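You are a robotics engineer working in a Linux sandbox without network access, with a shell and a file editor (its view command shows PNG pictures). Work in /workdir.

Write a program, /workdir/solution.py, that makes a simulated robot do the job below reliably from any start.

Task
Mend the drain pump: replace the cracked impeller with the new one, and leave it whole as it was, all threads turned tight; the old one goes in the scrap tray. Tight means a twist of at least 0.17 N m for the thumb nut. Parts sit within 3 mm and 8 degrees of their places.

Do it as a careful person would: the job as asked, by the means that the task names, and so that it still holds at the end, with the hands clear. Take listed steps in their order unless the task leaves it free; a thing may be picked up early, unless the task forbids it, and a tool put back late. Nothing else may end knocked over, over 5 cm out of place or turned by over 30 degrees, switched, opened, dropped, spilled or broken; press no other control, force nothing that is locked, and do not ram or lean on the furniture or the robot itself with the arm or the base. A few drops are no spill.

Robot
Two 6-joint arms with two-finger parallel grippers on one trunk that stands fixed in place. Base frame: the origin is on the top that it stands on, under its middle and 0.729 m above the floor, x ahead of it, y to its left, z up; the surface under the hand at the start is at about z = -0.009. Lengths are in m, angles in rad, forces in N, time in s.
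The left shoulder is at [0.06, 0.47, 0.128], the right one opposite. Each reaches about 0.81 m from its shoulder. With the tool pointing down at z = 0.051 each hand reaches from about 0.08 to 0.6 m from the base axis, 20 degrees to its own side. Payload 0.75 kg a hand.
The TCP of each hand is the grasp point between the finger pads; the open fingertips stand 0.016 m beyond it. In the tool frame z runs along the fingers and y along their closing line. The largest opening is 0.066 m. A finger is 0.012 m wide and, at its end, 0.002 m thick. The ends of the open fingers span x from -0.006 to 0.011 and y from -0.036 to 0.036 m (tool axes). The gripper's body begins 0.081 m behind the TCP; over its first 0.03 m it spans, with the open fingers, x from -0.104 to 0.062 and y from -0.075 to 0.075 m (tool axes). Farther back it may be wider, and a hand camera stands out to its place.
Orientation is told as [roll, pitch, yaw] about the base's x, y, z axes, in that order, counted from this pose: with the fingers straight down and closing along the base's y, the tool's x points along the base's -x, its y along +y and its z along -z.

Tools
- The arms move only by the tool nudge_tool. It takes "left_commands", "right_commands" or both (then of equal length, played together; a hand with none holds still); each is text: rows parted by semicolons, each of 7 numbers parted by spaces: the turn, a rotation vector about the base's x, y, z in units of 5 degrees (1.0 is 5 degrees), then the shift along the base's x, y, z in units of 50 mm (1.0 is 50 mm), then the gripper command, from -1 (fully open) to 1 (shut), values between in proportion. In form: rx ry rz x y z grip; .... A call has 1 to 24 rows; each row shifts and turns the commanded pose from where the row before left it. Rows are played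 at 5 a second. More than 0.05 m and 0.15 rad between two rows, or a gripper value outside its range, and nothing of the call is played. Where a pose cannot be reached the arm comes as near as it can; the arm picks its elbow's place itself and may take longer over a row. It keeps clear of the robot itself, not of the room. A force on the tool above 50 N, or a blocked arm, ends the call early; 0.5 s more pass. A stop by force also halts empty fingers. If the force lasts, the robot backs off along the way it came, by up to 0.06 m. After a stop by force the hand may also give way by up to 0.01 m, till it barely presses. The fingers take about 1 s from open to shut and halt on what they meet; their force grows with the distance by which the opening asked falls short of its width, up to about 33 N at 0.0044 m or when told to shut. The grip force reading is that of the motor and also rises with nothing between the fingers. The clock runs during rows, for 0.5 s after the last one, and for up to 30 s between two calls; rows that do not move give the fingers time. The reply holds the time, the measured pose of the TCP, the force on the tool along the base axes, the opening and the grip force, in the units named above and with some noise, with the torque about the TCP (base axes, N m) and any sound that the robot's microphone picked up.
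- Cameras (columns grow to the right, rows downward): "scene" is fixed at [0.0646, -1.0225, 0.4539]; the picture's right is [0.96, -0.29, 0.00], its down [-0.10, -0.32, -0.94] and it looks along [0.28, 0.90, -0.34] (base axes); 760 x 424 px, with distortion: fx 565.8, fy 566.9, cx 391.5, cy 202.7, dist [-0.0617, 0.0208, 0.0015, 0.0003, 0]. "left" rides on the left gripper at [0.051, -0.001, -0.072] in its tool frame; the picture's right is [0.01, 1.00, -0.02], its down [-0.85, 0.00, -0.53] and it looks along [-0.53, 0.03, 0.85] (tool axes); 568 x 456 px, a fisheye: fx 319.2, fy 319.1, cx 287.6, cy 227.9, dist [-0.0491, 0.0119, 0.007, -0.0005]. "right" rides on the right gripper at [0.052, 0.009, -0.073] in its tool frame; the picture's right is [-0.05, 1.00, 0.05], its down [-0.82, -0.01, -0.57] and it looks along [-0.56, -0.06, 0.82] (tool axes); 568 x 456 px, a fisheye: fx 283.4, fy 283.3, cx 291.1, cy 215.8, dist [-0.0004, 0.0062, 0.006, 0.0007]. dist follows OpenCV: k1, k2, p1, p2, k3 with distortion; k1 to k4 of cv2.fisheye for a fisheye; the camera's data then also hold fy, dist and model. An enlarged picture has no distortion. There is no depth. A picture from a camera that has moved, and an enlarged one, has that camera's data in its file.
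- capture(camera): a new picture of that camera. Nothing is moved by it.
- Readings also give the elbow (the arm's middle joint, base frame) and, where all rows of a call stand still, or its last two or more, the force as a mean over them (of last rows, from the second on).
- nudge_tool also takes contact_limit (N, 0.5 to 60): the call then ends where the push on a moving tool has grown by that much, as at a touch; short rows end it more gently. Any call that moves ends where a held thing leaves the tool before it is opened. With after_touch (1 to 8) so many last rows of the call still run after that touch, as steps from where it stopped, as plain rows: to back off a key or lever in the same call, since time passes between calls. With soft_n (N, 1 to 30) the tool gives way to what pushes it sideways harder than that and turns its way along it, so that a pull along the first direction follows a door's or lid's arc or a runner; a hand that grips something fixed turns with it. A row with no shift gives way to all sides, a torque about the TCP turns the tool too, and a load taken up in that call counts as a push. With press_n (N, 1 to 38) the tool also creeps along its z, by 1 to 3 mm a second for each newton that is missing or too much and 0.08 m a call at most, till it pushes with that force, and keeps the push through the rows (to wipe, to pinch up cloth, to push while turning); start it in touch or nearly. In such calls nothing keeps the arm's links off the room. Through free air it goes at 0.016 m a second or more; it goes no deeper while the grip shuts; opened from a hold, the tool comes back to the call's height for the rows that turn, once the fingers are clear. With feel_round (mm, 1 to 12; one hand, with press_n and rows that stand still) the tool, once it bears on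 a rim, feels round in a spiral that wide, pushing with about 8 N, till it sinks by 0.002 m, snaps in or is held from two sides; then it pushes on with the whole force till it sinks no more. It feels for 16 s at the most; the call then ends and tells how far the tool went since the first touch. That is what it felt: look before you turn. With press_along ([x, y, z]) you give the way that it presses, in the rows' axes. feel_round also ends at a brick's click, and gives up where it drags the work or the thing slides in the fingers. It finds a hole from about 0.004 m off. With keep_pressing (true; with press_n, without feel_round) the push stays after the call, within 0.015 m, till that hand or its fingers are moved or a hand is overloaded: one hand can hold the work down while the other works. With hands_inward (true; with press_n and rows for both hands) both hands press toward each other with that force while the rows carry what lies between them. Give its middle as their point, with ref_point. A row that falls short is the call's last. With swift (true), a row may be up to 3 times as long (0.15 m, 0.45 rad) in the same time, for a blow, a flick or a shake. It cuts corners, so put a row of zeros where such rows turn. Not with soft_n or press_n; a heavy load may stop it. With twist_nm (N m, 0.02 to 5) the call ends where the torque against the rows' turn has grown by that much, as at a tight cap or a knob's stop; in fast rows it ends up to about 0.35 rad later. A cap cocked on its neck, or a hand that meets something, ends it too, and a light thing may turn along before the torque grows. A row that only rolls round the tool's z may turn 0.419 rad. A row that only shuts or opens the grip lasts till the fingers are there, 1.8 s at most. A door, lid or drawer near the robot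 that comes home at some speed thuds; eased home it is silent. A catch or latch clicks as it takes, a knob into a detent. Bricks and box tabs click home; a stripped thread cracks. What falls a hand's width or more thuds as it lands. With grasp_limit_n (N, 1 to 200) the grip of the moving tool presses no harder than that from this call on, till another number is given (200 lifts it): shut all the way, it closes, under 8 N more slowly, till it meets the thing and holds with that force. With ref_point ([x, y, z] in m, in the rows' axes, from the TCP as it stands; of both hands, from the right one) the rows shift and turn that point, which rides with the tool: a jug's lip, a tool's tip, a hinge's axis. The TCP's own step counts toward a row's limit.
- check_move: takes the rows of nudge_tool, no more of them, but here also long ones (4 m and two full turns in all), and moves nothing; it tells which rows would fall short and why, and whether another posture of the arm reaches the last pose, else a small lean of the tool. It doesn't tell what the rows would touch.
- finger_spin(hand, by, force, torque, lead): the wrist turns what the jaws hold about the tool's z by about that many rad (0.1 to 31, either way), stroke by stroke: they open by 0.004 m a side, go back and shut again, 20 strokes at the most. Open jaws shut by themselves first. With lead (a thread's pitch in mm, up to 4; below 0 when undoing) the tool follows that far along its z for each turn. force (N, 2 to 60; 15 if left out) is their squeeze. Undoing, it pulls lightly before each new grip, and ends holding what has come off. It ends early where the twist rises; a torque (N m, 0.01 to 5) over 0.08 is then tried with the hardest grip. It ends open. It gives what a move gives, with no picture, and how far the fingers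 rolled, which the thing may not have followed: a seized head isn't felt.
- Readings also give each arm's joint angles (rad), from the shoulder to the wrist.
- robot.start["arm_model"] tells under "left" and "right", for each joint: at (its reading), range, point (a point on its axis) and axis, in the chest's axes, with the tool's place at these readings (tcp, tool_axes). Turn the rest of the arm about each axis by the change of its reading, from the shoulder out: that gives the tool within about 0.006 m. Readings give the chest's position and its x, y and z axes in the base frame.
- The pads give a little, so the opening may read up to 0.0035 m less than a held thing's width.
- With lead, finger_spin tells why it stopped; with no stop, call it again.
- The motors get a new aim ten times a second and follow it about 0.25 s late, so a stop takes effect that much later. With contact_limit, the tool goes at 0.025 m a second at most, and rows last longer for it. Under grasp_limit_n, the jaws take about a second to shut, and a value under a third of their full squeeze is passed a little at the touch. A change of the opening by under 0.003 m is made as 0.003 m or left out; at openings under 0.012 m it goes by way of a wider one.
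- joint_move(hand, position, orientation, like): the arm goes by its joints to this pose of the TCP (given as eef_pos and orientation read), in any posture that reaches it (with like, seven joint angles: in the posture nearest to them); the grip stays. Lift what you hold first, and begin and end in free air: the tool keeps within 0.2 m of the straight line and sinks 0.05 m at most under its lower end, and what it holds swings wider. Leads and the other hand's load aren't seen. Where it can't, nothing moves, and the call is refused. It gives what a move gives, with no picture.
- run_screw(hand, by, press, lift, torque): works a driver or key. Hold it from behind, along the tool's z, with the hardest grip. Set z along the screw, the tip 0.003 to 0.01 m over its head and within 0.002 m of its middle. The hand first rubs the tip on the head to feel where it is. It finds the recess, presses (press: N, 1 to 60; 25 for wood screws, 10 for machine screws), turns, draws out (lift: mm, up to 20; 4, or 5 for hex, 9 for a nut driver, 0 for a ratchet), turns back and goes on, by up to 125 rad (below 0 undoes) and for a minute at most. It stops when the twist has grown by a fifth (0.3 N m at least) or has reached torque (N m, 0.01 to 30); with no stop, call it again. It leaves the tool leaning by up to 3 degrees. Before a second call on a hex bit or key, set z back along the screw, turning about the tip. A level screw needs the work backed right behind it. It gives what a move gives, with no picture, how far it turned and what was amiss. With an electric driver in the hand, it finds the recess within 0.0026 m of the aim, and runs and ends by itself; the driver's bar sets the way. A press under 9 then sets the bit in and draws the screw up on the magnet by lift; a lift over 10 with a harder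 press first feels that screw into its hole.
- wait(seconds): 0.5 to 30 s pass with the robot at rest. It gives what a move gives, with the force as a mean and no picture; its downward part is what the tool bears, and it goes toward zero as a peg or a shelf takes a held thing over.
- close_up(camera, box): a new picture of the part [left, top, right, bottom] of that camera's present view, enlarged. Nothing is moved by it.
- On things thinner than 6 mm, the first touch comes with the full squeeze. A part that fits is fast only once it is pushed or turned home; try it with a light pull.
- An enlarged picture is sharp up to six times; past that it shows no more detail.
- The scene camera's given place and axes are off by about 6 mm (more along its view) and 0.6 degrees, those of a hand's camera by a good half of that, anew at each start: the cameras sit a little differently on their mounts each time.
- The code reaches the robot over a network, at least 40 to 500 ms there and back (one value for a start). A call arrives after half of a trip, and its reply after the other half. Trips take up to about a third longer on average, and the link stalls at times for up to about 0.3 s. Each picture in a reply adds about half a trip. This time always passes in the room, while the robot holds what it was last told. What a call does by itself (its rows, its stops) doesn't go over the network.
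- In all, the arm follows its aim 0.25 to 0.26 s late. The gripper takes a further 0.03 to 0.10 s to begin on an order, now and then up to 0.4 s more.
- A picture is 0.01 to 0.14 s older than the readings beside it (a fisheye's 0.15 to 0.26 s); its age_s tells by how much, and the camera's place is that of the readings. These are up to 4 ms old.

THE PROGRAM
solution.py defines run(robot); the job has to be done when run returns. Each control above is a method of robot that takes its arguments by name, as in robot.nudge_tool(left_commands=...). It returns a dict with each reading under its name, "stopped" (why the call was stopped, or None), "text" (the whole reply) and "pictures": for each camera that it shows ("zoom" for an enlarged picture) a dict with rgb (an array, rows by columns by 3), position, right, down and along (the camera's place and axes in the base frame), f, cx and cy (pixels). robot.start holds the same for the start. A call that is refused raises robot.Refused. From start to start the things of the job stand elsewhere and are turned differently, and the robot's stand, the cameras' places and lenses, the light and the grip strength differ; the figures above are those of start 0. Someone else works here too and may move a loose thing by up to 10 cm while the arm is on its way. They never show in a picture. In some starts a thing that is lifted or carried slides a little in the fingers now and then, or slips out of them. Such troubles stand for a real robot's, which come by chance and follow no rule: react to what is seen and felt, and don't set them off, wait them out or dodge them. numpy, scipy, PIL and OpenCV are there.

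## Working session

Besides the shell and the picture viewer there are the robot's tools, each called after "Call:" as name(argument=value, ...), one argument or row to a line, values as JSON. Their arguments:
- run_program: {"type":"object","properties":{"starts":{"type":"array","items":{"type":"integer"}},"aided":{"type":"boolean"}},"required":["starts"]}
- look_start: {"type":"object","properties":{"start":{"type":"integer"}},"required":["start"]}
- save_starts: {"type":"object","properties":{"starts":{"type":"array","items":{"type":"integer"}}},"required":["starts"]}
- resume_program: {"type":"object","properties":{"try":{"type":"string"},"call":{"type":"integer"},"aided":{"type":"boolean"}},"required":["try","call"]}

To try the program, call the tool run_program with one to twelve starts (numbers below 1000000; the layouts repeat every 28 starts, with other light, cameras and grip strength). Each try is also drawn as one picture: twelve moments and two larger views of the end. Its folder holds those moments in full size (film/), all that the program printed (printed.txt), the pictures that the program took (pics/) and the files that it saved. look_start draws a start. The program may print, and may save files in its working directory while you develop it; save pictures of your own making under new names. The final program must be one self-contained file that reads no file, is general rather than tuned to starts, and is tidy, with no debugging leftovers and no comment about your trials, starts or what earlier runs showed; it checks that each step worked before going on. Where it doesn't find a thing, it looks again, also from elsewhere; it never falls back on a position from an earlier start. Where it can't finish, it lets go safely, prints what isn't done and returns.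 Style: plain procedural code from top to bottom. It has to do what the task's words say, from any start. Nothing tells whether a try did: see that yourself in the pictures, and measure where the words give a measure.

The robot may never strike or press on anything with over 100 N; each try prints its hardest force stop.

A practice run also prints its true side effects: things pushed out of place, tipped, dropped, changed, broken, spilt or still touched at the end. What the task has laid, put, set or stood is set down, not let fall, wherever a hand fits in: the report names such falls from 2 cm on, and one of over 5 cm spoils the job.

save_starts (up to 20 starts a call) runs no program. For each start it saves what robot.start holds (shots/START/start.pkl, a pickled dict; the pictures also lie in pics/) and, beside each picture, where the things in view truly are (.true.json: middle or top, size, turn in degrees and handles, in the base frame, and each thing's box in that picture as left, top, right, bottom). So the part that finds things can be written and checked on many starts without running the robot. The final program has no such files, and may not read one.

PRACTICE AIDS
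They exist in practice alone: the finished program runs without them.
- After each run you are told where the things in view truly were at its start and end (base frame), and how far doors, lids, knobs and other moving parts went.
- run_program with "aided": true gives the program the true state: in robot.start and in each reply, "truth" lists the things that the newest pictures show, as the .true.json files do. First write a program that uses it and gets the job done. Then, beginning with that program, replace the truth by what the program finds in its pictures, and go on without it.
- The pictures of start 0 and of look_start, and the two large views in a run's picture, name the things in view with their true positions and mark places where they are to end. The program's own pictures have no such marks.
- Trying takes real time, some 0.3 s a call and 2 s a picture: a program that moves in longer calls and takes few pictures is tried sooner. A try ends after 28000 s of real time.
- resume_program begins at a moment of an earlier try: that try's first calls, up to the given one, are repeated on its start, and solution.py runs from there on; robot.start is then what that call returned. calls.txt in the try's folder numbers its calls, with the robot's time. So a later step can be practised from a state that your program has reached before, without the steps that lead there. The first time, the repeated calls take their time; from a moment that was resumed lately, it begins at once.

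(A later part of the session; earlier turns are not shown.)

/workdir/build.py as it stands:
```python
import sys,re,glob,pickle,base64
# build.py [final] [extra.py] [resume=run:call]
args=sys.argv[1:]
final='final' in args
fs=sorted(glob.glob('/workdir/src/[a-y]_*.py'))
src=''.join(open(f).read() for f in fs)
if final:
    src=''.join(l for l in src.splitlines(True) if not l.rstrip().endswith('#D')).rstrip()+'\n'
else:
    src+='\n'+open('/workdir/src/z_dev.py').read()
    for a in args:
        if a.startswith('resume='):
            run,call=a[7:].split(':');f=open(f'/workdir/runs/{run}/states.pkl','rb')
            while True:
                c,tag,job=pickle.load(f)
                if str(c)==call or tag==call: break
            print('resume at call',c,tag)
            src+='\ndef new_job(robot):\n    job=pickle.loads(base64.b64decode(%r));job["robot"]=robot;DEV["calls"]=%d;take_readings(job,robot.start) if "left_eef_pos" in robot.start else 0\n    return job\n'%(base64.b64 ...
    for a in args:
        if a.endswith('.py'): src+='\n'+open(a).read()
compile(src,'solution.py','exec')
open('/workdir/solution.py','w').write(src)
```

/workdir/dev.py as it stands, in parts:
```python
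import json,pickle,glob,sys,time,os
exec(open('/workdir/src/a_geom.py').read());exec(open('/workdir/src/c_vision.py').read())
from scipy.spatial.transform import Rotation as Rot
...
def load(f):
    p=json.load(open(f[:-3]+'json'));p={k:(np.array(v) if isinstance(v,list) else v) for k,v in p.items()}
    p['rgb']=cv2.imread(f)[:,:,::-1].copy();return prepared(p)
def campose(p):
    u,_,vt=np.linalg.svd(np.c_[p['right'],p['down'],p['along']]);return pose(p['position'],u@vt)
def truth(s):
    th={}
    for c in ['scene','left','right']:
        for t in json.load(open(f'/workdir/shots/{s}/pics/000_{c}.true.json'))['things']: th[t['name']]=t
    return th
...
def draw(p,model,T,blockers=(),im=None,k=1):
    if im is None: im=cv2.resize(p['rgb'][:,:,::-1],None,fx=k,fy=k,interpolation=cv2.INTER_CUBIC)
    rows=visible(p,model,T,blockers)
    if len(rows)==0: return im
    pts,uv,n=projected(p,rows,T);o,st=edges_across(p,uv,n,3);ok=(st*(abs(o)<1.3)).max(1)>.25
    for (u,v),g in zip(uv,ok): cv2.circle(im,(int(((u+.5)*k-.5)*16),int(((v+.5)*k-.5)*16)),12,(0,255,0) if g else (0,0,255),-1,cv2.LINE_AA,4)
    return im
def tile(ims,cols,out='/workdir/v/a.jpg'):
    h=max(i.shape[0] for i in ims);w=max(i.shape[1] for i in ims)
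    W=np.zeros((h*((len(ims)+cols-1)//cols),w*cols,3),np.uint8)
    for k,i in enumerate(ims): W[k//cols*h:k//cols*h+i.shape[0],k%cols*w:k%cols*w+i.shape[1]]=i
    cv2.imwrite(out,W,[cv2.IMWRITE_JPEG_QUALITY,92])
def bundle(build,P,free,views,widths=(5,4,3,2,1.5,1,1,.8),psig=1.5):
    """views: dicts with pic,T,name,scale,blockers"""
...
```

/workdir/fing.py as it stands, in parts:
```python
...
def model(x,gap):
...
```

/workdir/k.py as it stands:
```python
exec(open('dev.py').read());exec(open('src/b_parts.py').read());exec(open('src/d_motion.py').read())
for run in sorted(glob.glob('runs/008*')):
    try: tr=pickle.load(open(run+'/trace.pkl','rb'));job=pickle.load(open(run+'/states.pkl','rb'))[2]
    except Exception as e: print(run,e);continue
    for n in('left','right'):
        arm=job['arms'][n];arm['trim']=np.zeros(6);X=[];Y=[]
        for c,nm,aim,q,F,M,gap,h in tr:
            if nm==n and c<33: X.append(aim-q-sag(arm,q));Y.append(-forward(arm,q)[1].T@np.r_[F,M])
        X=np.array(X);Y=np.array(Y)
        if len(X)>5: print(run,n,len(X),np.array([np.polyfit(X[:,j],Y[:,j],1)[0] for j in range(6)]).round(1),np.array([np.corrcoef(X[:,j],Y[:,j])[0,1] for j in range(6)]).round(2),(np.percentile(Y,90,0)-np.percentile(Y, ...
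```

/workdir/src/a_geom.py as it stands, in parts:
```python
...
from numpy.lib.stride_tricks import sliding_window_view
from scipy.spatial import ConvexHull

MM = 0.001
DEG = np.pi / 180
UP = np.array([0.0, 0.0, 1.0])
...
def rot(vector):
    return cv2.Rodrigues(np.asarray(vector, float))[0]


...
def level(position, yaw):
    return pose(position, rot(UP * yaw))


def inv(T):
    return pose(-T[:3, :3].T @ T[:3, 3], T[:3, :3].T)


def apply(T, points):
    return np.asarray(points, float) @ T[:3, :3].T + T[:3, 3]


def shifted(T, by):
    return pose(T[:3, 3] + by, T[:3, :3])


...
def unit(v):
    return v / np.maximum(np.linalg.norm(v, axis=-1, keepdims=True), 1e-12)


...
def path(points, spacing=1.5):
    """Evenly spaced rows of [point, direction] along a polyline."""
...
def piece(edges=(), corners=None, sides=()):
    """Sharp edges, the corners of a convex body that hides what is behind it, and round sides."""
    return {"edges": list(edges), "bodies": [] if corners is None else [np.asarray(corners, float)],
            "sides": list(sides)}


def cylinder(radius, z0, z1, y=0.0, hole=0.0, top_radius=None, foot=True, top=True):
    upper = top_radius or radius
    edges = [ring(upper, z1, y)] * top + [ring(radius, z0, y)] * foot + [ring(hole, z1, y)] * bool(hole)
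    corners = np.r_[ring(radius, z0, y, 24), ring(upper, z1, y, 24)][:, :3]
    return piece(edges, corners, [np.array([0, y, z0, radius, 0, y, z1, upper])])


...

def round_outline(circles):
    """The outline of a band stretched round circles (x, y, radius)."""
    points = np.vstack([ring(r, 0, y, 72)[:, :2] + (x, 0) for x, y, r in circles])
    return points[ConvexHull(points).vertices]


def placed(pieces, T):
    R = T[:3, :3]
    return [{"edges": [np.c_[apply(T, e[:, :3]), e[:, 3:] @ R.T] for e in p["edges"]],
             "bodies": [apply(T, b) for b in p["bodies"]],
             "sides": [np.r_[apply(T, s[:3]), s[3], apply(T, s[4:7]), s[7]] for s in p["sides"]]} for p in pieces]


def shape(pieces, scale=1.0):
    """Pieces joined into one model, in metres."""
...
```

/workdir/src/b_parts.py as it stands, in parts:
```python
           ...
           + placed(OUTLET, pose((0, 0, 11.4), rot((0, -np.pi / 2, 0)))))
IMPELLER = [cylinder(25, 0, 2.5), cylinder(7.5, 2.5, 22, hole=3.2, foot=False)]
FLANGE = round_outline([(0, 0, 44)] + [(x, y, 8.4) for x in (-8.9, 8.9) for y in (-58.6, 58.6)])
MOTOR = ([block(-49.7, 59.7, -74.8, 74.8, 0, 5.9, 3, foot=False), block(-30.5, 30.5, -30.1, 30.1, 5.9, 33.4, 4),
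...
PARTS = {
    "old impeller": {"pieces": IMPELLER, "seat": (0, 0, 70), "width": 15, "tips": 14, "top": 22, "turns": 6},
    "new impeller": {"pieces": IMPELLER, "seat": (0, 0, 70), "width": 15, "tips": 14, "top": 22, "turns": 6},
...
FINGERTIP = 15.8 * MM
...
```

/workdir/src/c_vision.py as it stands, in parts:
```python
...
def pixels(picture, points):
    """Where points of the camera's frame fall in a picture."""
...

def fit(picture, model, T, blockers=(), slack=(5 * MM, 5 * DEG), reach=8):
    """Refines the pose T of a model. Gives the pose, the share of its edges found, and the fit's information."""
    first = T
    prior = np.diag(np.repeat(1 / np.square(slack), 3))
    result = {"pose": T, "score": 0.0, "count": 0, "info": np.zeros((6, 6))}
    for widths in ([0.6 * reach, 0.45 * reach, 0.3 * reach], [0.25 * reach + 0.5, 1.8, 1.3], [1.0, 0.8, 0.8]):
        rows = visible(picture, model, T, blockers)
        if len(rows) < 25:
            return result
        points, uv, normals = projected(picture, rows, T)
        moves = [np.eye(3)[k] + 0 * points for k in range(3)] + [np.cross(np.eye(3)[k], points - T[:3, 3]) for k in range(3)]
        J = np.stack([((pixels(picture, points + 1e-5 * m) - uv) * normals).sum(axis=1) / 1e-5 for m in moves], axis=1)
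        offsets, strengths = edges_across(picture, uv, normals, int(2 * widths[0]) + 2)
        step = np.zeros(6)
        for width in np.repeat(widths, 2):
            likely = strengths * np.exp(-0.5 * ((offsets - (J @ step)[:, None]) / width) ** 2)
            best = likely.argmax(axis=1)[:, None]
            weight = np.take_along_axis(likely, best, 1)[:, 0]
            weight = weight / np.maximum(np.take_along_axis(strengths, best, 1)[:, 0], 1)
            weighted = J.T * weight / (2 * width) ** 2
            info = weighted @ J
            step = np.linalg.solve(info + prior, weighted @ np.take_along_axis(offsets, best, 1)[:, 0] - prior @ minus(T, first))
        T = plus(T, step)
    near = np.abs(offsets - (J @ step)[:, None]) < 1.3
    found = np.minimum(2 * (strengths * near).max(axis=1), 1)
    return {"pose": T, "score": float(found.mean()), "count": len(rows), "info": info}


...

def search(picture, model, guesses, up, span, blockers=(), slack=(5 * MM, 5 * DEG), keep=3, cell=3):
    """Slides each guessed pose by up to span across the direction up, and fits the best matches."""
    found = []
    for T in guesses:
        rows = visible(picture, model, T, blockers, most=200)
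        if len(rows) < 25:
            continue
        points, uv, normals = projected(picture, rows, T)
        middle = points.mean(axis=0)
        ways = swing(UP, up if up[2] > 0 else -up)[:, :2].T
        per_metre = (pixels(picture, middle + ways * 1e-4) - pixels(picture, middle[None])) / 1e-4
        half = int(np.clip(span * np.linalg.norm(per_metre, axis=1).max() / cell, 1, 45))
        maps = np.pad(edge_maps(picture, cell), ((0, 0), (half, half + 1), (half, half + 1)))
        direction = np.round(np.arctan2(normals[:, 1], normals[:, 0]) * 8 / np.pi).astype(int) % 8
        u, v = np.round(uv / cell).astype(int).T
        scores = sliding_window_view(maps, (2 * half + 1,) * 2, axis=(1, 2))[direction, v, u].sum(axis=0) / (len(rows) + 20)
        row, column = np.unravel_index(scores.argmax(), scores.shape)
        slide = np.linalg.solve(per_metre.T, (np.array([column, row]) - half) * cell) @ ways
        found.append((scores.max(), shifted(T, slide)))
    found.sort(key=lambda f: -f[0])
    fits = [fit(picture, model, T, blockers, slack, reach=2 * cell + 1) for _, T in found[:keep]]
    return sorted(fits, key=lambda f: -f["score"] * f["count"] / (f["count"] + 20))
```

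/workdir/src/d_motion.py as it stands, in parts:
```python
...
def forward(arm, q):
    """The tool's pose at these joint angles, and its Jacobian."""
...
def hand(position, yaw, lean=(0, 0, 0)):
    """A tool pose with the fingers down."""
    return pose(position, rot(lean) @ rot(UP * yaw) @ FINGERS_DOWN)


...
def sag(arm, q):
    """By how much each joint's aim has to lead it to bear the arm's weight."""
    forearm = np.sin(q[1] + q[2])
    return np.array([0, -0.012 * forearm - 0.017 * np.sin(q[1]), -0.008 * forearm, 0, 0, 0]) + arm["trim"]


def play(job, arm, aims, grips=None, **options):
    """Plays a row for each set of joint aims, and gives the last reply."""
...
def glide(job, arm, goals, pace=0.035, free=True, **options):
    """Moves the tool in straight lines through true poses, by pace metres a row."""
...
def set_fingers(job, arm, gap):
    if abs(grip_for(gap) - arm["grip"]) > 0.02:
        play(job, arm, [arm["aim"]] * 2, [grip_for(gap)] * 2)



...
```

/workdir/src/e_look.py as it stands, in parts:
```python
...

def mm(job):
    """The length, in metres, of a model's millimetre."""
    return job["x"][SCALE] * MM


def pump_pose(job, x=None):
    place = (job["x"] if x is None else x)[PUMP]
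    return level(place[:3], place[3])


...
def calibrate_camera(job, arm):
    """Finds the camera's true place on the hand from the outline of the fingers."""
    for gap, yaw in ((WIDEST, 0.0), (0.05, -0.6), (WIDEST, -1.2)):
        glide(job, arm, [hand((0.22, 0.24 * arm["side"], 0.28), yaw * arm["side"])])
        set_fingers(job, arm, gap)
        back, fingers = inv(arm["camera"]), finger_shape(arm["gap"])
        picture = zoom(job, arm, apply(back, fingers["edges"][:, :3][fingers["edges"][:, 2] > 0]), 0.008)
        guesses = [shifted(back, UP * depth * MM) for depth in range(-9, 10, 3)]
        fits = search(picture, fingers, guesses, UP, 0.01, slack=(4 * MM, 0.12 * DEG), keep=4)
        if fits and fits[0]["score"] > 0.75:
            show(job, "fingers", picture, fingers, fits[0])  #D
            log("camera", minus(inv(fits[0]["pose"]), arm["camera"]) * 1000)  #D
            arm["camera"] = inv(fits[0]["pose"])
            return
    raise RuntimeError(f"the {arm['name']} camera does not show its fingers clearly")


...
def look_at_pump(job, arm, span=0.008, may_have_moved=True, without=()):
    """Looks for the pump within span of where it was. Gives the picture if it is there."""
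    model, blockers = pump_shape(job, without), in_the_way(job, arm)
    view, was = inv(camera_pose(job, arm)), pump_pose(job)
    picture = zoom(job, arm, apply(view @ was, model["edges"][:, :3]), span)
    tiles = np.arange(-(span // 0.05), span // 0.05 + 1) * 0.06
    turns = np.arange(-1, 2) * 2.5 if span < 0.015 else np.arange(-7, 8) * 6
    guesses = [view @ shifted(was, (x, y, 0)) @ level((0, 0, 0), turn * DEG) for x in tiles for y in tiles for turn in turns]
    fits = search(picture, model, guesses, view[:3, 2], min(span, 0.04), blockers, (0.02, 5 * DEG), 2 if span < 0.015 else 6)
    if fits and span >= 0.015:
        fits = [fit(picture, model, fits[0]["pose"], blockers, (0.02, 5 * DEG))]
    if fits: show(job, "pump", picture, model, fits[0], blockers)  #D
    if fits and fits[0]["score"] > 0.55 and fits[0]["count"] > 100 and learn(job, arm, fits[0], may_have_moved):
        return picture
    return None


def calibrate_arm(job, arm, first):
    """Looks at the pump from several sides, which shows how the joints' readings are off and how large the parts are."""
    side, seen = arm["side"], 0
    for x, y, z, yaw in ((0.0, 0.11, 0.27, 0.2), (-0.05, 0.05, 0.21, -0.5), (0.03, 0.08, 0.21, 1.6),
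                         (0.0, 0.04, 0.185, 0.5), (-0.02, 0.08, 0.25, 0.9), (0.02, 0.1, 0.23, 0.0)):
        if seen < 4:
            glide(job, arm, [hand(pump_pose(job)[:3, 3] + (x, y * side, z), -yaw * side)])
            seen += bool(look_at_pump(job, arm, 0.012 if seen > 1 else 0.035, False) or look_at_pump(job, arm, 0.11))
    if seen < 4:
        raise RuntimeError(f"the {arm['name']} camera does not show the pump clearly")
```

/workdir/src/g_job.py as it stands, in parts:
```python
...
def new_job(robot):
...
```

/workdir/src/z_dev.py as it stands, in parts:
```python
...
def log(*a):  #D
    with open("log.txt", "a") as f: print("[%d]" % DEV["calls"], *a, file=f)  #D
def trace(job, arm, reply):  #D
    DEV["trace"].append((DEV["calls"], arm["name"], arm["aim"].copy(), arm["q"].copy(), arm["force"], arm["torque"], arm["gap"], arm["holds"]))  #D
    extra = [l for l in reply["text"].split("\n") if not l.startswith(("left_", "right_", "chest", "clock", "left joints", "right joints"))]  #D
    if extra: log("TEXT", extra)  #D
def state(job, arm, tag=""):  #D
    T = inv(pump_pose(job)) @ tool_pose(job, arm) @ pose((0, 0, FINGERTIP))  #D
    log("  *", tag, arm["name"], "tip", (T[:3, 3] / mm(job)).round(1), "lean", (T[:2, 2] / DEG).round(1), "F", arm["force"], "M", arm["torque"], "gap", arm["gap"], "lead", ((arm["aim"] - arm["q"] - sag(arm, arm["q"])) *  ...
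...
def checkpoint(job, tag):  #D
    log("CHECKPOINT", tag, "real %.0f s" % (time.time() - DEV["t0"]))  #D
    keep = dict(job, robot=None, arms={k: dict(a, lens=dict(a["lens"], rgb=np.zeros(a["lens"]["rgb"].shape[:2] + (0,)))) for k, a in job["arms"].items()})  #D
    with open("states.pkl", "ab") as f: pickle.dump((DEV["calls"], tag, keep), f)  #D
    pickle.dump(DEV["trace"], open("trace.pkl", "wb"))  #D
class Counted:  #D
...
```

View /workdir/v/a.jpg

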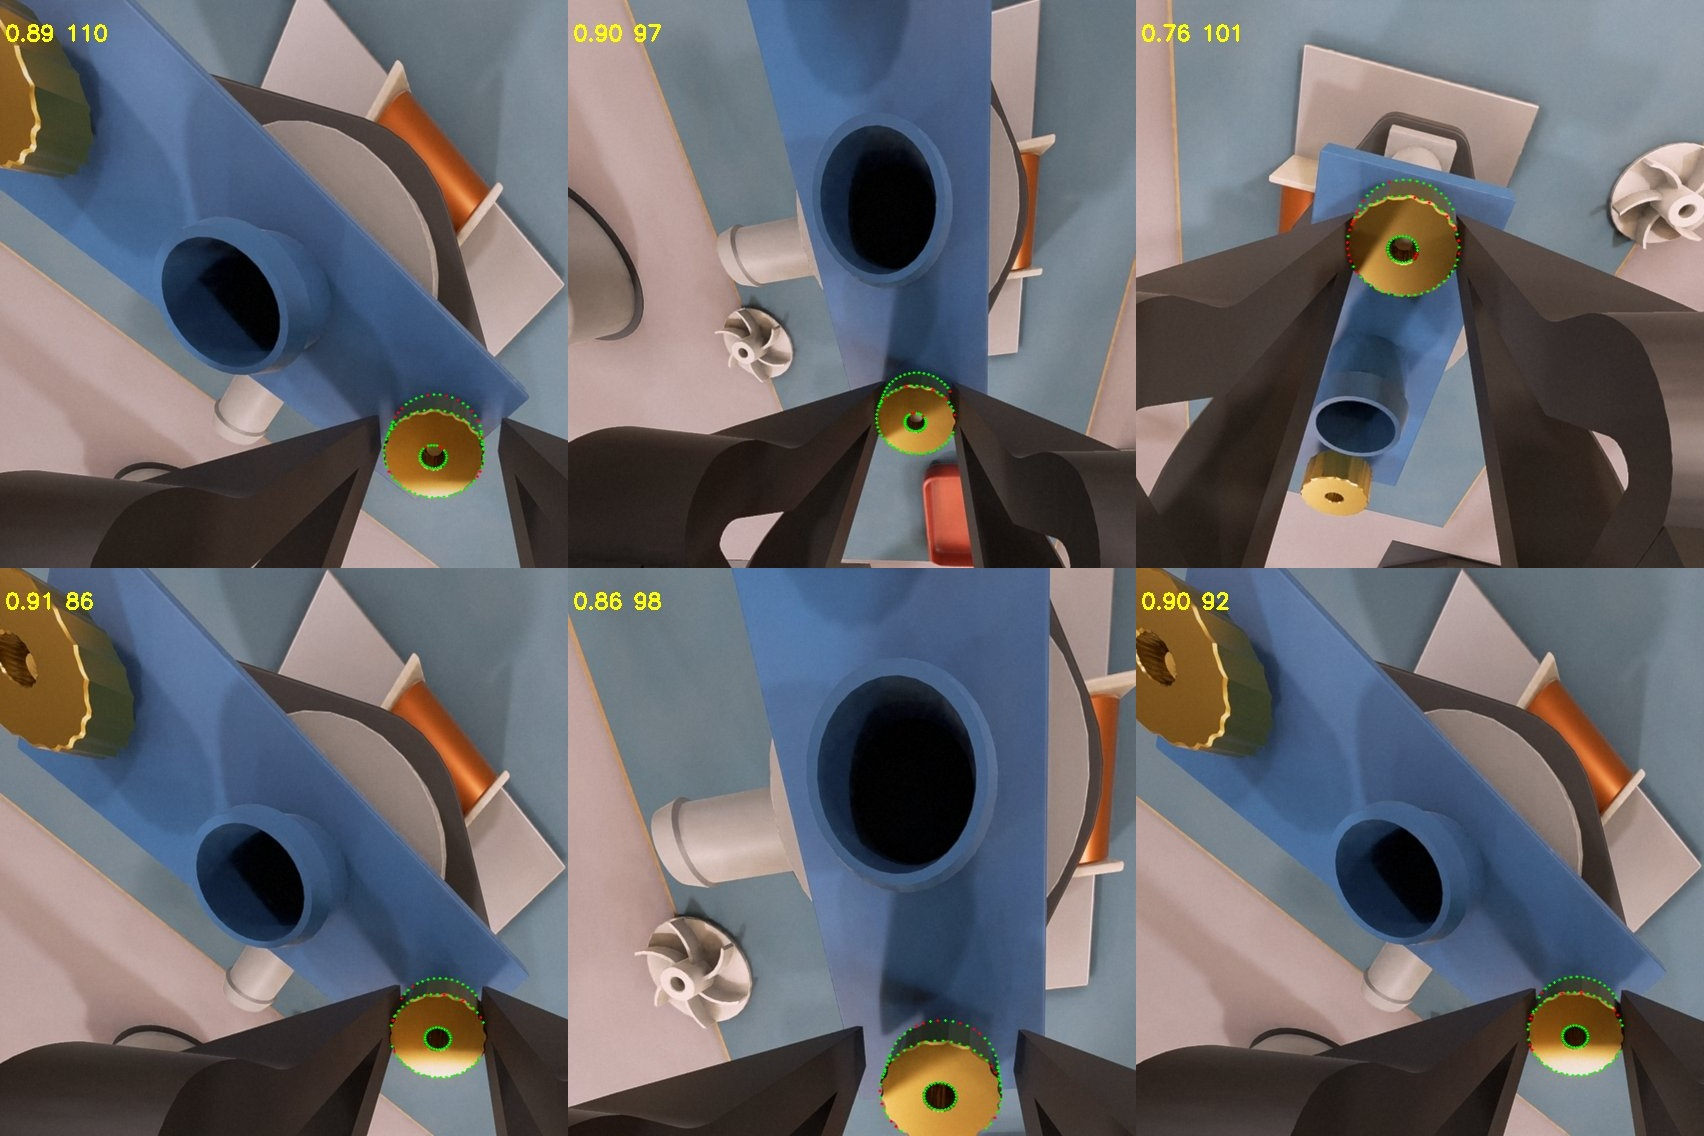

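```bash
cd /workdir && python3 - <<'EOF'
import re
s=open('src/b_parts.py').read()
s=s.replace('''IMPELLER = [cylinder(25, 0, 2.5), cylinder(7.5, 2.5, 22, hole=3.2, foot=False)]
''','''VANE = wall([rot(UP * 0.61 * t)[:, 0] * (7.6 + 18.2 * t) for t in np.linspace(0, 1, 9)], 1.6, 2.2, 12.5)
IMPELLER = ([cylinder(26, 0, 2.2), cylinder(8.07, 2.2, 21.25, hole=3.26, foot=False)]
            + [p for k in range(6) for p in placed(VANE, level((0, 0, 0), k * np.pi / 3))])
''')
s=s.replace('"width": 15, "tips": 14','"width": 16, "tips": 15')
open('src/b_parts.py','w').write(s)
s=open('src/a_geom.py').read()
s=s.replace('''def round_outline(''','''def wall(line, thickness, z0, z1):
    """The pieces of a thin upright wall along a curved line."""
    out = unit(np.cross(np.gradient(line, axis=0), UP)) * thickness / 2
    tops, feet = ([line + side * out + UP * z for side in (-1, 1)] for z in (z1, z0))
    edges = [path(np.r_[top, foot[-1:]], 1.8) for top, foot in zip(tops, feet)] + [path(foot, 3.5) for foot in feet]
    return [piece(edges)] + [piece(corners=np.vstack([e[k:k + 3:2] for e in tops + feet])) for k in range(0, len(line) - 2, 2)]


def round_outline(''')
open('src/a_geom.py','w').write(s)
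s=open('src/c_vision.py').read()
s=s.replace('''def fit(picture, model, T, blockers=(), slack=(5 * MM, 5 * DEG), reach=8):
    """Refines the pose T of a model. Gives the pose, the share of its edges found, and the fit's information."""
    first = T
    prior = np.diag(np.repeat(1 / np.square(slack), 3))
''','''def tie(up, across, height, tilt, turn):
    """The information in a pose that is known to within these spreads."""
    along = np.outer(up, up)
    flat = np.eye(3) - along
    return block_diag(flat / across ** 2 + along / height ** 2, flat / tilt ** 2 + along / turn ** 2)


def fit(picture, model, T, blockers, prior, reach=8):
    """Refines the pose T of a model. Gives the pose, the share of its edges found, and the fit's information."""
    first = T
''')
s=s.replace('blockers=(), slack=(5 * MM, 5 * DEG), keep=3','blockers, slack, keep=3').replace('fit(picture, model, T, blockers, slack, reach','fit(picture, model, T, blockers, tie(up, *slack), reach')
open('src/c_vision.py','w').write(s)
s=open('src/a_geom.py').read().replace('from scipy.spatial','from scipy.linalg import block_diag\nfrom scipy.spatial');open('src/a_geom.py','w').write(s)
s=open('src/e_look.py').read()
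s=s.replace('0.01, slack=(4 * MM, 0.12 * DEG)','0.01, (), (4 * MM, 4 * MM, 0.12 * DEG, 0.12 * DEG)').replace('blockers, (0.02, 5 * DEG), 2','blockers, FREE, 2').replace('blockers, (0.02, 5 * DEG))]','blockers, tie(UP, *FREE))]')
s=s.replace('''
def mm(job)''','''
# How far a fit may stray from its guess: across, in height, in tilt and in turn.
FREE = (0.02, 0.02, 5 * DEG, 5 * DEG)


def mm(job)''').replace('def calibrate_arm(job, arm, first)','def calibrate_arm(job, arm)')
open('src/e_look.py','w').write(s)
EOF
cat > tray.py <<'EOF'
exec(open('dev.py').read())
def rr(a,b,r):
    t=np.linspace(0,np.pi/2,10)
    return np.vstack([np.c_[sx*(a-r)+r*np.cos(t+k*np.pi/2),sy*(b-r)+r*np.sin(t+k*np.pi/2)] for k,(sx,sy) in enumerate([(1,1),(-1,1),(-1,-1),(1,-1)])])
def loop(o,z): o=np.c_[o,np.full(len(o),z)];return path(np.r_[o,o[:1]],3.01)
def build(P):
    p=type('p',(),P)
    return dict(tray=[piece([loop(rr(50,65,p.r),22),loop(rr(50-p.w,65-p.w,p.r-p.w),22),loop(rr(50-p.f,65-p.f,p.r-p.f),p.fz)],np.r_[loop(rr(50,65,p.r),22)[::3,:3],loop(rr(50-p.f,65-p.f,p.r-p.f),p.fz)[::3,:3]])])
P=dict(r=14,w=3,f=1.,fz=2.)
views=[]
for s in range(28):
  for c in('right','scene'):
    p=load(f'shots/{s}/pics/000_{c}.png');t=truth(s)['scrap tray'];V=inv(campose(p))
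    if c=='scene': continue
    fs=search(p,shape(build(P)['tray']),[V@level(np.array(t['centre'])-(0,0,.011+z),(t['yaw']+90+y)*DEG) for y in range(-8,9,2) for z in(-.01,0,.01)],V[:3,2],.05,(),(.02,.02,.05,.1))
    if fs and fs[0]['count']>250: views.append(dict(pic=p,T=fs[0]['pose'],name='tray',scale=1));print(s,round(fs[0]['score'],2),end='; ')
bundle(build,P,['r','w','f'],views,widths=(2,1.5,1,1,.8))
ims=[]
for v in views[:12]:
    im=draw(v['pic'],shape(build(P)['tray']),v['T'],k=2);u=pixels(v['pic'],v['T'][None,:3,3])[0]*2;ims.append(cv2.getRectSubPix(im,(340,280),tuple(map(float,u))))
tile(ims,4)
EOF
python3 tray.py
```

```text
0 0.79; 1 0.71; 2 0.76; 3 0.67; 4 0.84; 5 0.65; 6 0.77; 8 0.67; 9 0.68; 10 0.72; 11 0.93; 12 0.73; 13 0.74; 14 0.78; 15 0.75; 16 0.77; 17 0.77; 18 0.69; 19 0.7; 21 0.74; 22 0.87; 23 0.68; 24 0.7; 25 0.64; 26 0.73; 27 0.82; r=15.46(0.22) w=0.21(0.05) f=2.27(0.16)
```

View /workdir/v/a.jpg

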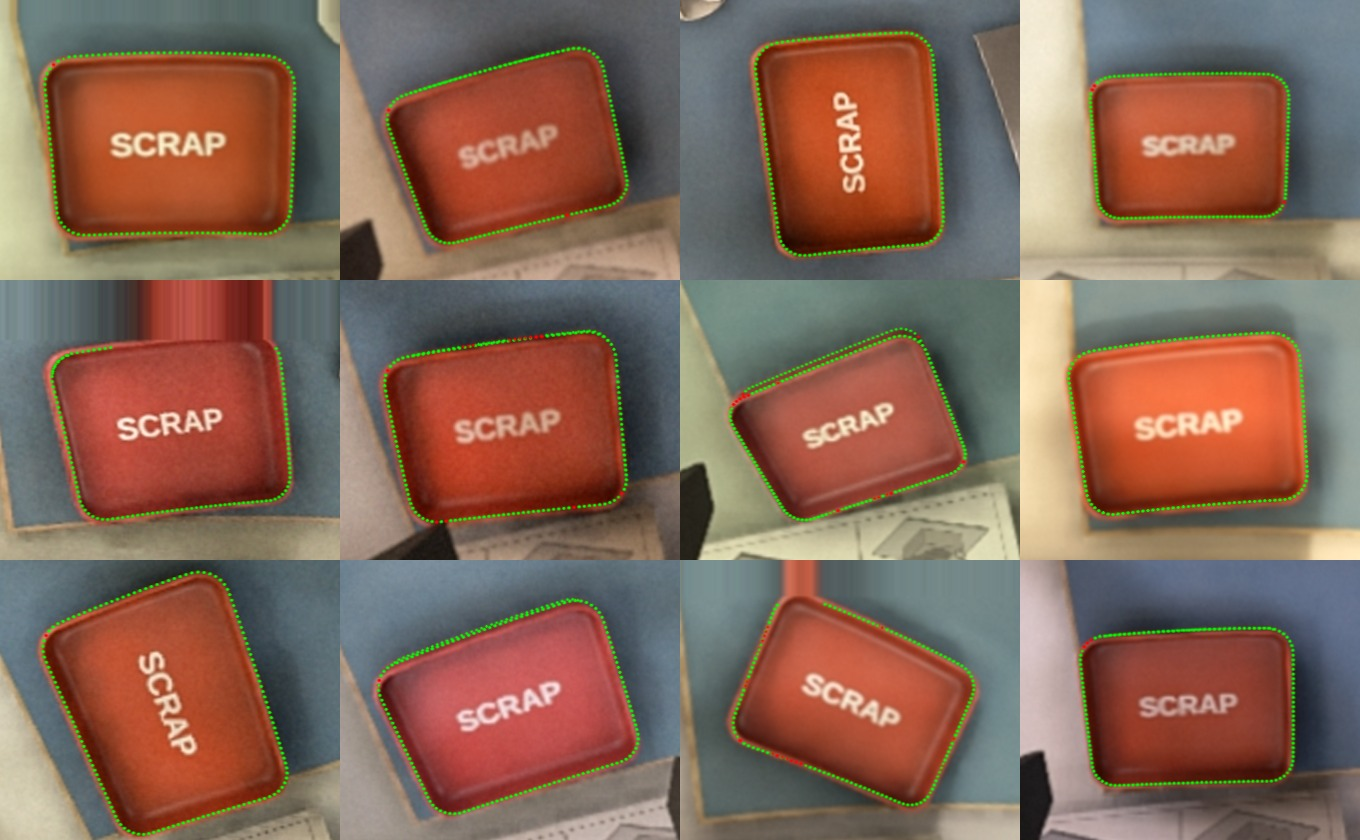

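```bash
cd /workdir && sed -i 's/^TRAY_RIM = .*/TRAY = [prism(round_outline([(x, y, 17) for x in (-33, 33) for y in (-48, 48)]), 0, 22, foot=False)]/; /^TRAY = \[prism(TRAY_RIM/d' src/b_parts.py && cat > x3.py <<'EOF'
def run(robot):
    robot=Counted(robot);job=new_job(robot);L,R=job['arms']['left'],job['arms']['right'];arm=L
    set_fingers(job,arm,0)
    G=hand(apply(pump_pose(job),(0,.21,FINGERTIP)),-1.0)
    glide(job,arm,[shifted(G,UP*.15),shifted(G,UP*.01)]);state(job,arm)
    for d in (.004,.002,0,-.002,-.004,-.008,-.012,-.016):
        glide(job,arm,[shifted(G,UP*d)],free=False);state(job,arm,str(d))
    base=arm['aim'].copy();rng=np.random.default_rng(0)
    log(forward(arm,arm['q'])[1])
    for k in range(30):
        play(job,arm,[base+rng.uniform(-1,1,6)*[.03,.015,.015,.03,.03,.02]]*3);state(job,arm)
    checkpoint(job,'end')
EOF
python3 build.py x3.py resume=008_start27:24
```

```text
resume at call 24 calibrated
```

Call:
resume_program(
  try="008_start27",
  call=24,
  aided=true,
)

```text
start 27: the program ran to its end; ended at 91 s after 40 calls; force stops 1, the hardest at 54 N; side effects: pump board is still touched; picture: runs/013_start27/film.png
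truly, at the start (base frame, m): new impeller middle [0.136, -0.065, 0.022], turned -6.0 degrees; pump housing middle [0.245, -0.012, 0.098], turned -88.0 degrees; inlet cover middle [0.261, -0.012, 0.133], turned -88.0 degrees; thumb nut middle [0.26, 0.04, 0.133], turned -88.0 degrees; thumb nut middle [0.263, -0.064, 0.133], turned -88.0 degrees; scrap top [0.301, -0.246, 0.015], turned 90.0 degrees; pump motor middle [0.266, -0.012, 0.074], turned -88.0 degrees; scrap tray middle [0.301, -0.246, 0.022], turned 90.0 degrees; pump repair board middle [0.26, -0.022, 0.005], turned -90.0 degrees; leaflet middle [0.518, -0.389, 0.132], turned -89.0 degrees
truly, at the end (base frame, m): new impeller middle [0.136, -0.065, 0.022], turned -6.0 degrees; pump housing middle [0.245, -0.012, 0.098], turned -88.0 degrees; inlet cover middle [0.262, -0.012, 0.133], turned -88.0 degrees; thumb nut middle [0.26, 0.04, 0.133], turned -88.0 degrees; thumb nut middle [0.263, -0.064, 0.133], turned -88.0 degrees; scrap top [0.301, -0.247, 0.015], turned 90.0 degrees; pump motor middle [0.267, -0.012, 0.074], turned -88.0 degrees; pump repair board middle [0.26, -0.022, 0.005], turned -90.0 degrees; scrap tray middle [0.301, -0.247, 0.022], turned 90.0 degrees; leaflet middle [0.518, -0.389, 0.132], turned -89.0 degrees; bleach jug middle [0.441, 0.498, 0.145], turned 149.0 degrees
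```

```bash
cd /workdir && head -32 runs/013_start27/log.txt | cut -c1-170; sed -i "s#runs/008\*#runs/013*#; s/ and c<33//" k.py; python3 k.py
```

```text
[26]   *  left tip [ -2.3 211.4   6.8] lean [-0.3  0.1] F [ 0.1 -1.1  1.8] M [ 0.06  0.02 -0.04] gap 0.0 lead [ 3.  9.  6. -2.  2.  6.]
[27]   * 0.004 left tip [  0.3 212.    2.6] lean [-0.5  0.2] F [-0.7  0.   1.2] M [ 0.06  0.01 -0.02] gap 0.0 lead [ 1.  6.  5. -7. -5. 16.]
[28]   * 0.002 left tip [  0.4 211.    2.1] lean [-0.1 -0.1] F [ 1.8 -2.4 -0.2] M [0.04 0.04 0.02] gap 0.0 lead [ 8. -5.  9. -4. -2.  9.]
[29]   * 0 left tip [  0.1 210.9  -0.1] lean [-0.2  0.1] F [0.3 0.4 3. ] M [-0.05  0.   -0.05] gap 0.0 lead [ 7.  9. 12. -4. -6.  7.]
[30]   * -0.002 left tip [  0.1 210.9  -0.2] lean [-0.2  0.1] F [-0.7  1.4 11.4] M [ 0.09  0.07 -0.05] gap 0.0 lead [  7.  13.  14.  -4. -12.   7.]
[31]   * -0.004 left tip [  0.1 210.9  -0.2] lean [-0.2  0.1] F [-0.2  1.8 14.6] M [ 0.14  0.06 -0.02] gap 0.0 lead [  7.  17.  16.  -4. -19.   7.]
[32]   * -0.008 left tip [  0.1 210.7  -0.2] lean [-0.2  0. ] F [-2.5  7.1 23.3] M [ 0.24  0.13 -0.02] gap 0.0 lead [  7.  27.  20.  -4. -30.   7.]
[33]   * -0.012 left tip [  0.1 210.7  -0.3] lean [-0.2  0. ] F [-7.  11.2 38.7] M [ 0.45  0.31 -0.03] gap 0.0 lead [  7.  36.  24.  -4. -43.   7.]
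[34] STOPPED stopped in row 2 (left hand): the force on the tool passed its limit at 54 N (the readings are from after the stop); the commanded pose is now the measured o
[34] TEXT ['stops so far: 1, the hardest at 54 N', 'stopped in row 2 (left hand): the force on the tool passed its limit at 54 N (the readings are from after the stop); t
[34]   * -0.016 left tip [ -0.7 210.1  -0.1] lean [-0.1 -0. ] F [-1.4 -0.8  3.5] M [ 0.01  0.01 -0.07] gap 0.0003 lead [ 5. 11.  9. -1. -1.  5.]
[34] [[-0.2686 -0.0605 -0.2347 -0.1234 -0.1253  0.    ]
 [-0.195   0.0795  0.3087 -0.0996  0.1555  0.0001]
 [-0.     -0.3318 -0.2285  0.0057  0.0052 -0.    ]
 [ 0.      0.7961  0.7961 -0.4711  0.7775  0.0451]
 [ 0.      0.6052  0.6052  0.6198  0.6278  0.002 ]
 [-1.      0.      0.      0.6276 -0.0363  0.999 ]]
[35] TEXT ['stops so far: 1, the hardest at 54 N']
[35]   *  left tip [  1.7 213.9   0.7] lean [0.4 1.1] F [-1.2  1.6 -2.1] M [-0.07 -0.03  0.04] gap 0.0 lead [13.  5. -3. -6.  5. 14.]
[36] TEXT ['stops so far: 1, the hardest at 54 N']
[36]   *  left tip [ -6.4 208.7   1. ] lean [-1.6 -0. ] F [-0.4  1.   1.2] M [ 0.   -0.04  0.04] gap 0.0 lead [ 9. 17. 16. -2. -1.  1.]
[37] TEXT ['stops so far: 1, the hardest at 54 N']
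[37]   *  left tip [ -4.8 212.6   1.6] lean [-0.1  1.5] F [ 2.7 -3.6 -0.8] M [ 0.05  0.07 -0.05] gap 0.0 lead [11.  0. 18. -2. -6.  5.]
[38] TEXT ['stops so far: 1, the hardest at 54 N']
[38]   *  left tip [  5.5 214.1   2.5] lean [0.6 0.7] F [-1.   2.3  0.1] M [ 0.04  0.08 -0.01] gap 0.0 lead [ 3. 12.  1. -1. -3.  7.]
[39] TEXT ['stops so far: 1, the hardest at 54 N']
[39]   *  left tip [ -4.5 212.5   0.2] lean [-1.3  0.1] F [ 4.8 -2.5  2.4] M [ 0.09 -0.05 -0.06] gap 0.0006 lead [16. 11. 19.  8. -3.  5.]
[40] TEXT ['stops so far: 1, the hardest at 54 N']
[40]   *  left tip [ -4.6 208.5   1. ] lean [-0.6 -0.1] F [-1.7  1.7 -0.4] M [ 0.06 -0.01  0.02] gap 0.0 lead [ 9. 10. -2.  2. -5. -5.]
[41] TEXT ['stops so far: 1, the hardest at 54 N']
[41]   *  left tip [ -2.6 210.7  -0. ] lean [-0.   0.2] F [ 0.  -3.5  6.4] M [-0.03  0.01  0.  ] gap 0.0 lead [-2. 25. 19. -5.  1. -4.]
[42] TEXT ['stops so far: 1, the hardest at 54 N']
runs/013_start27 left 40 [ 66.3 171.9 174.   51.7  74.6   3.3] [0.92 0.69 0.91 0.89 0.81 0.35] [0.885 2.015 1.925 0.43  0.99  0.07 ]
```

```bash
cd /workdir && cat > k.py <<'EOF'
exec(open('dev.py').read());exec(open('src/b_parts.py').read());exec(open('src/d_motion.py').read())
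W=np.full((700,1500,3),255,np.uint8)
for run,n,col in(('runs/013_start27','left',(0,0,255)),('runs/012_start27','right',(255,0,0)),('runs/010_start27','right',(0,150,0))):
    tr=pickle.load(open(run+'/trace.pkl','rb'));job=pickle.load(open(run+'/states.pkl','rb'))[2]
    arm=job['arms'][n];arm['trim']=np.zeros(6)
    for c,nm,aim,q,F,M,gap,h in tr:
        if nm==n:
            x=aim-q-sag(arm,q);y=-forward(arm,q)[1].T@np.r_[F,M]
            for j in range(6):
                o=(250+500*(j%3),175+350*(j//3));sc=[40,18,30,60,40,300][j]
                cv2.circle(W,(int(o[0]+x[j]*5000),int(o[1]-y[j]*sc)),3,col if c<34 or n=='right' else (0,150,255),-1)
                cv2.line(W,(o[0]-240,o[1]),(o[0]+240,o[1]),0);cv2.line(W,(o[0],o[1]-170),(o[0],o[1]+170),0);cv2.putText(W,'J%d  %d px/Nm, 5px/mrad'%(j+1,sc),(o[0]-240,o[1]-150),0,.5,0)
cv2.imwrite('v/a.jpg',W)
EOF
python3 k.py
```

```text
(no output)
```

View /workdir/v/a.jpg

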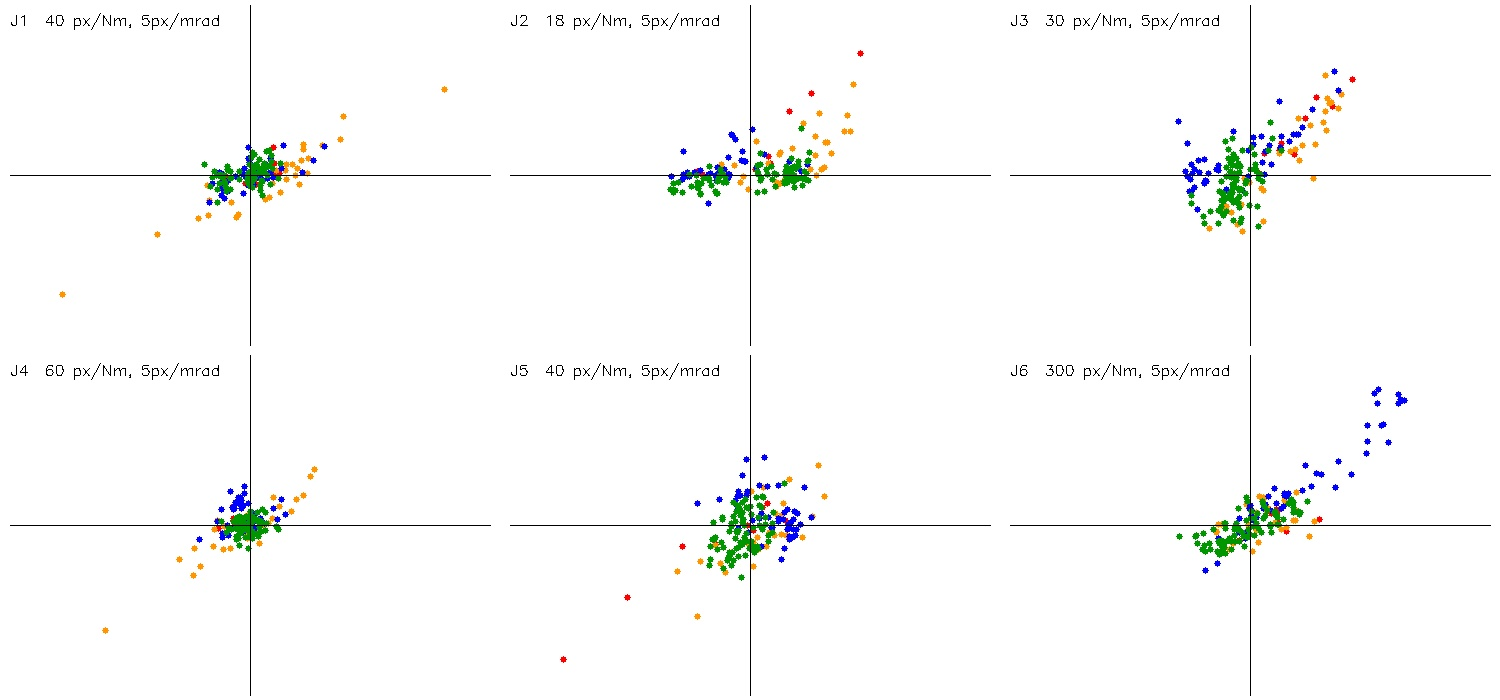

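```bash
cd /workdir && cat > k2.py <<'EOF'
exec(open('dev.py').read());exec(open('src/b_parts.py').read());exec(open('src/d_motion.py').read())
for run,n,c0,c1 in(('runs/013_start27','left',35,99),('runs/010_start27','right',0,999),('runs/012_start27','right',0,73)):
    tr=pickle.load(open(run+'/trace.pkl','rb'));job=pickle.load(open(run+'/states.pkl','rb'))[2]
    arm=job['arms'][n];arm['trim']=np.zeros(6);tr=[t for t in tr if t[1]==n and c0<=t[0]<=c1]
    A=np.array([t[2] for t in tr]);Q=np.array([t[3] for t in tr]);Y=np.array([-forward(arm,t[3])[1].T@np.r_[t[4],t[5]] for t in tr]);S=np.array([sag(arm,q) for q in Q])
    print(run,len(A))
    for j in range(6):
        ra=[];rb=[]
        for d in np.arange(0,.02,.0005):
            p=[A[0,j]]
            for a in A[1:,j]: p.append(np.clip(p[-1],a-d,a+d))
            x=(np.array(p)-Q[:,j]-S[:,j])[1:];k=np.polyfit(x,Y[1:,j],1);rb.append((np.std(np.polyval(k,x)-Y[1:,j]),d,k[0],np.std(x)*1e3))
            for b in np.arange(-.015,.015,.001):
                x=(A[:,j]-Q[:,j]-S[:,j]-b)[1:];x=x-np.clip(x,-d,d)
                if np.std(x)>1e-4:k=np.polyfit(x,Y[1:,j],1);ra.append((np.std(np.polyval(k,x)-Y[1:,j]),d,k[0]))
        print(' J%d'%(j+1),'sd %.2f'%np.std(Y[:,j]),'deadzone',np.round(min(ra),4),'play',np.round(min(rb),4))
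EOF
python3 k2.py
```

```text
runs/013_start27 30
 J1 sd 0.94 deadzone [ 0.2849  0.0025 76.8326] play [ 0.2985  0.0015 72.931  12.3937]
 J2 sd 1.39 deadzone [  0.9712   0.007  207.1805] play [  1.0334   0.005  176.895    5.0724]
 J3 sd 1.53 deadzone [  0.5978   0.0015 206.3467] play [  0.6253   0.     175.2976   7.9532]
 J4 sd 0.50 deadzone [ 0.1753  0.002  65.3014] play [ 0.1898  0.0005 55.7414  8.5574]
 J5 sd 0.80 deadzone [ 0.5511  0.001  97.6689] play [ 0.5579  0.     86.37    6.8817]
 J6 sd 0.05 deadzone [0.0464 0.005  8.2034] play [0.0482 0.     4.549  5.2848]
runs/010_start27 84
 J1 sd 0.25 deadzone [ 0.2304  0.0035 40.7997] play [ 0.2325  0.     25.0055  3.5533]
 J2 sd 0.60 deadzone [ 0.5114  0.004  57.8587] play [ 0.5184  0.     34.6743  8.802 ]
 J3 sd 0.76 deadzone [  0.6557   0.002  184.2875] play [  0.6759   0.     103.9769   3.201 ]
 J4 sd 0.12 deadzone [ 0.1216  0.0035 10.1171] play [ 0.1206  0.0045 -8.3979  2.955 ]
 J5 sd 0.50 deadzone [ 0.4559  0.001  77.8301] play [ 0.454   0.008  46.5859  4.4054]
 J6 sd 0.05 deadzone [0.033  0.0075 7.665 ] play [0.0344 0.     6.6361 5.7481]
runs/012_start27 26
 J1 sd 0.37 deadzone [ 0.2414  0.002  49.7416] play [ 0.2321  0.003  60.1788  4.8127]
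 J2 sd 0.86 deadzone [  0.7507   0.0085 103.5716] play [   0.6601    0.0195 -153.0748    3.6457]
 J3 sd 0.93 deadzone [  0.5502   0.003  170.8042] play [  0.5031   0.003  154.9803   5.1289]
 J4 sd 0.16 deadzone [ 0.109   0.0005 30.277 ] play [ 0.1106  0.     28.8358  4.0842]
 J5 sd 0.54 deadzone [ 0.5238  0.0115 76.0822] play [  0.5255   0.0195 -11.1613   6.1816]
 J6 sd 0.07 deadzone [ 0.0249  0.0025 19.0405] play [ 0.0302  0.0005 14.9818  3.9821]
```

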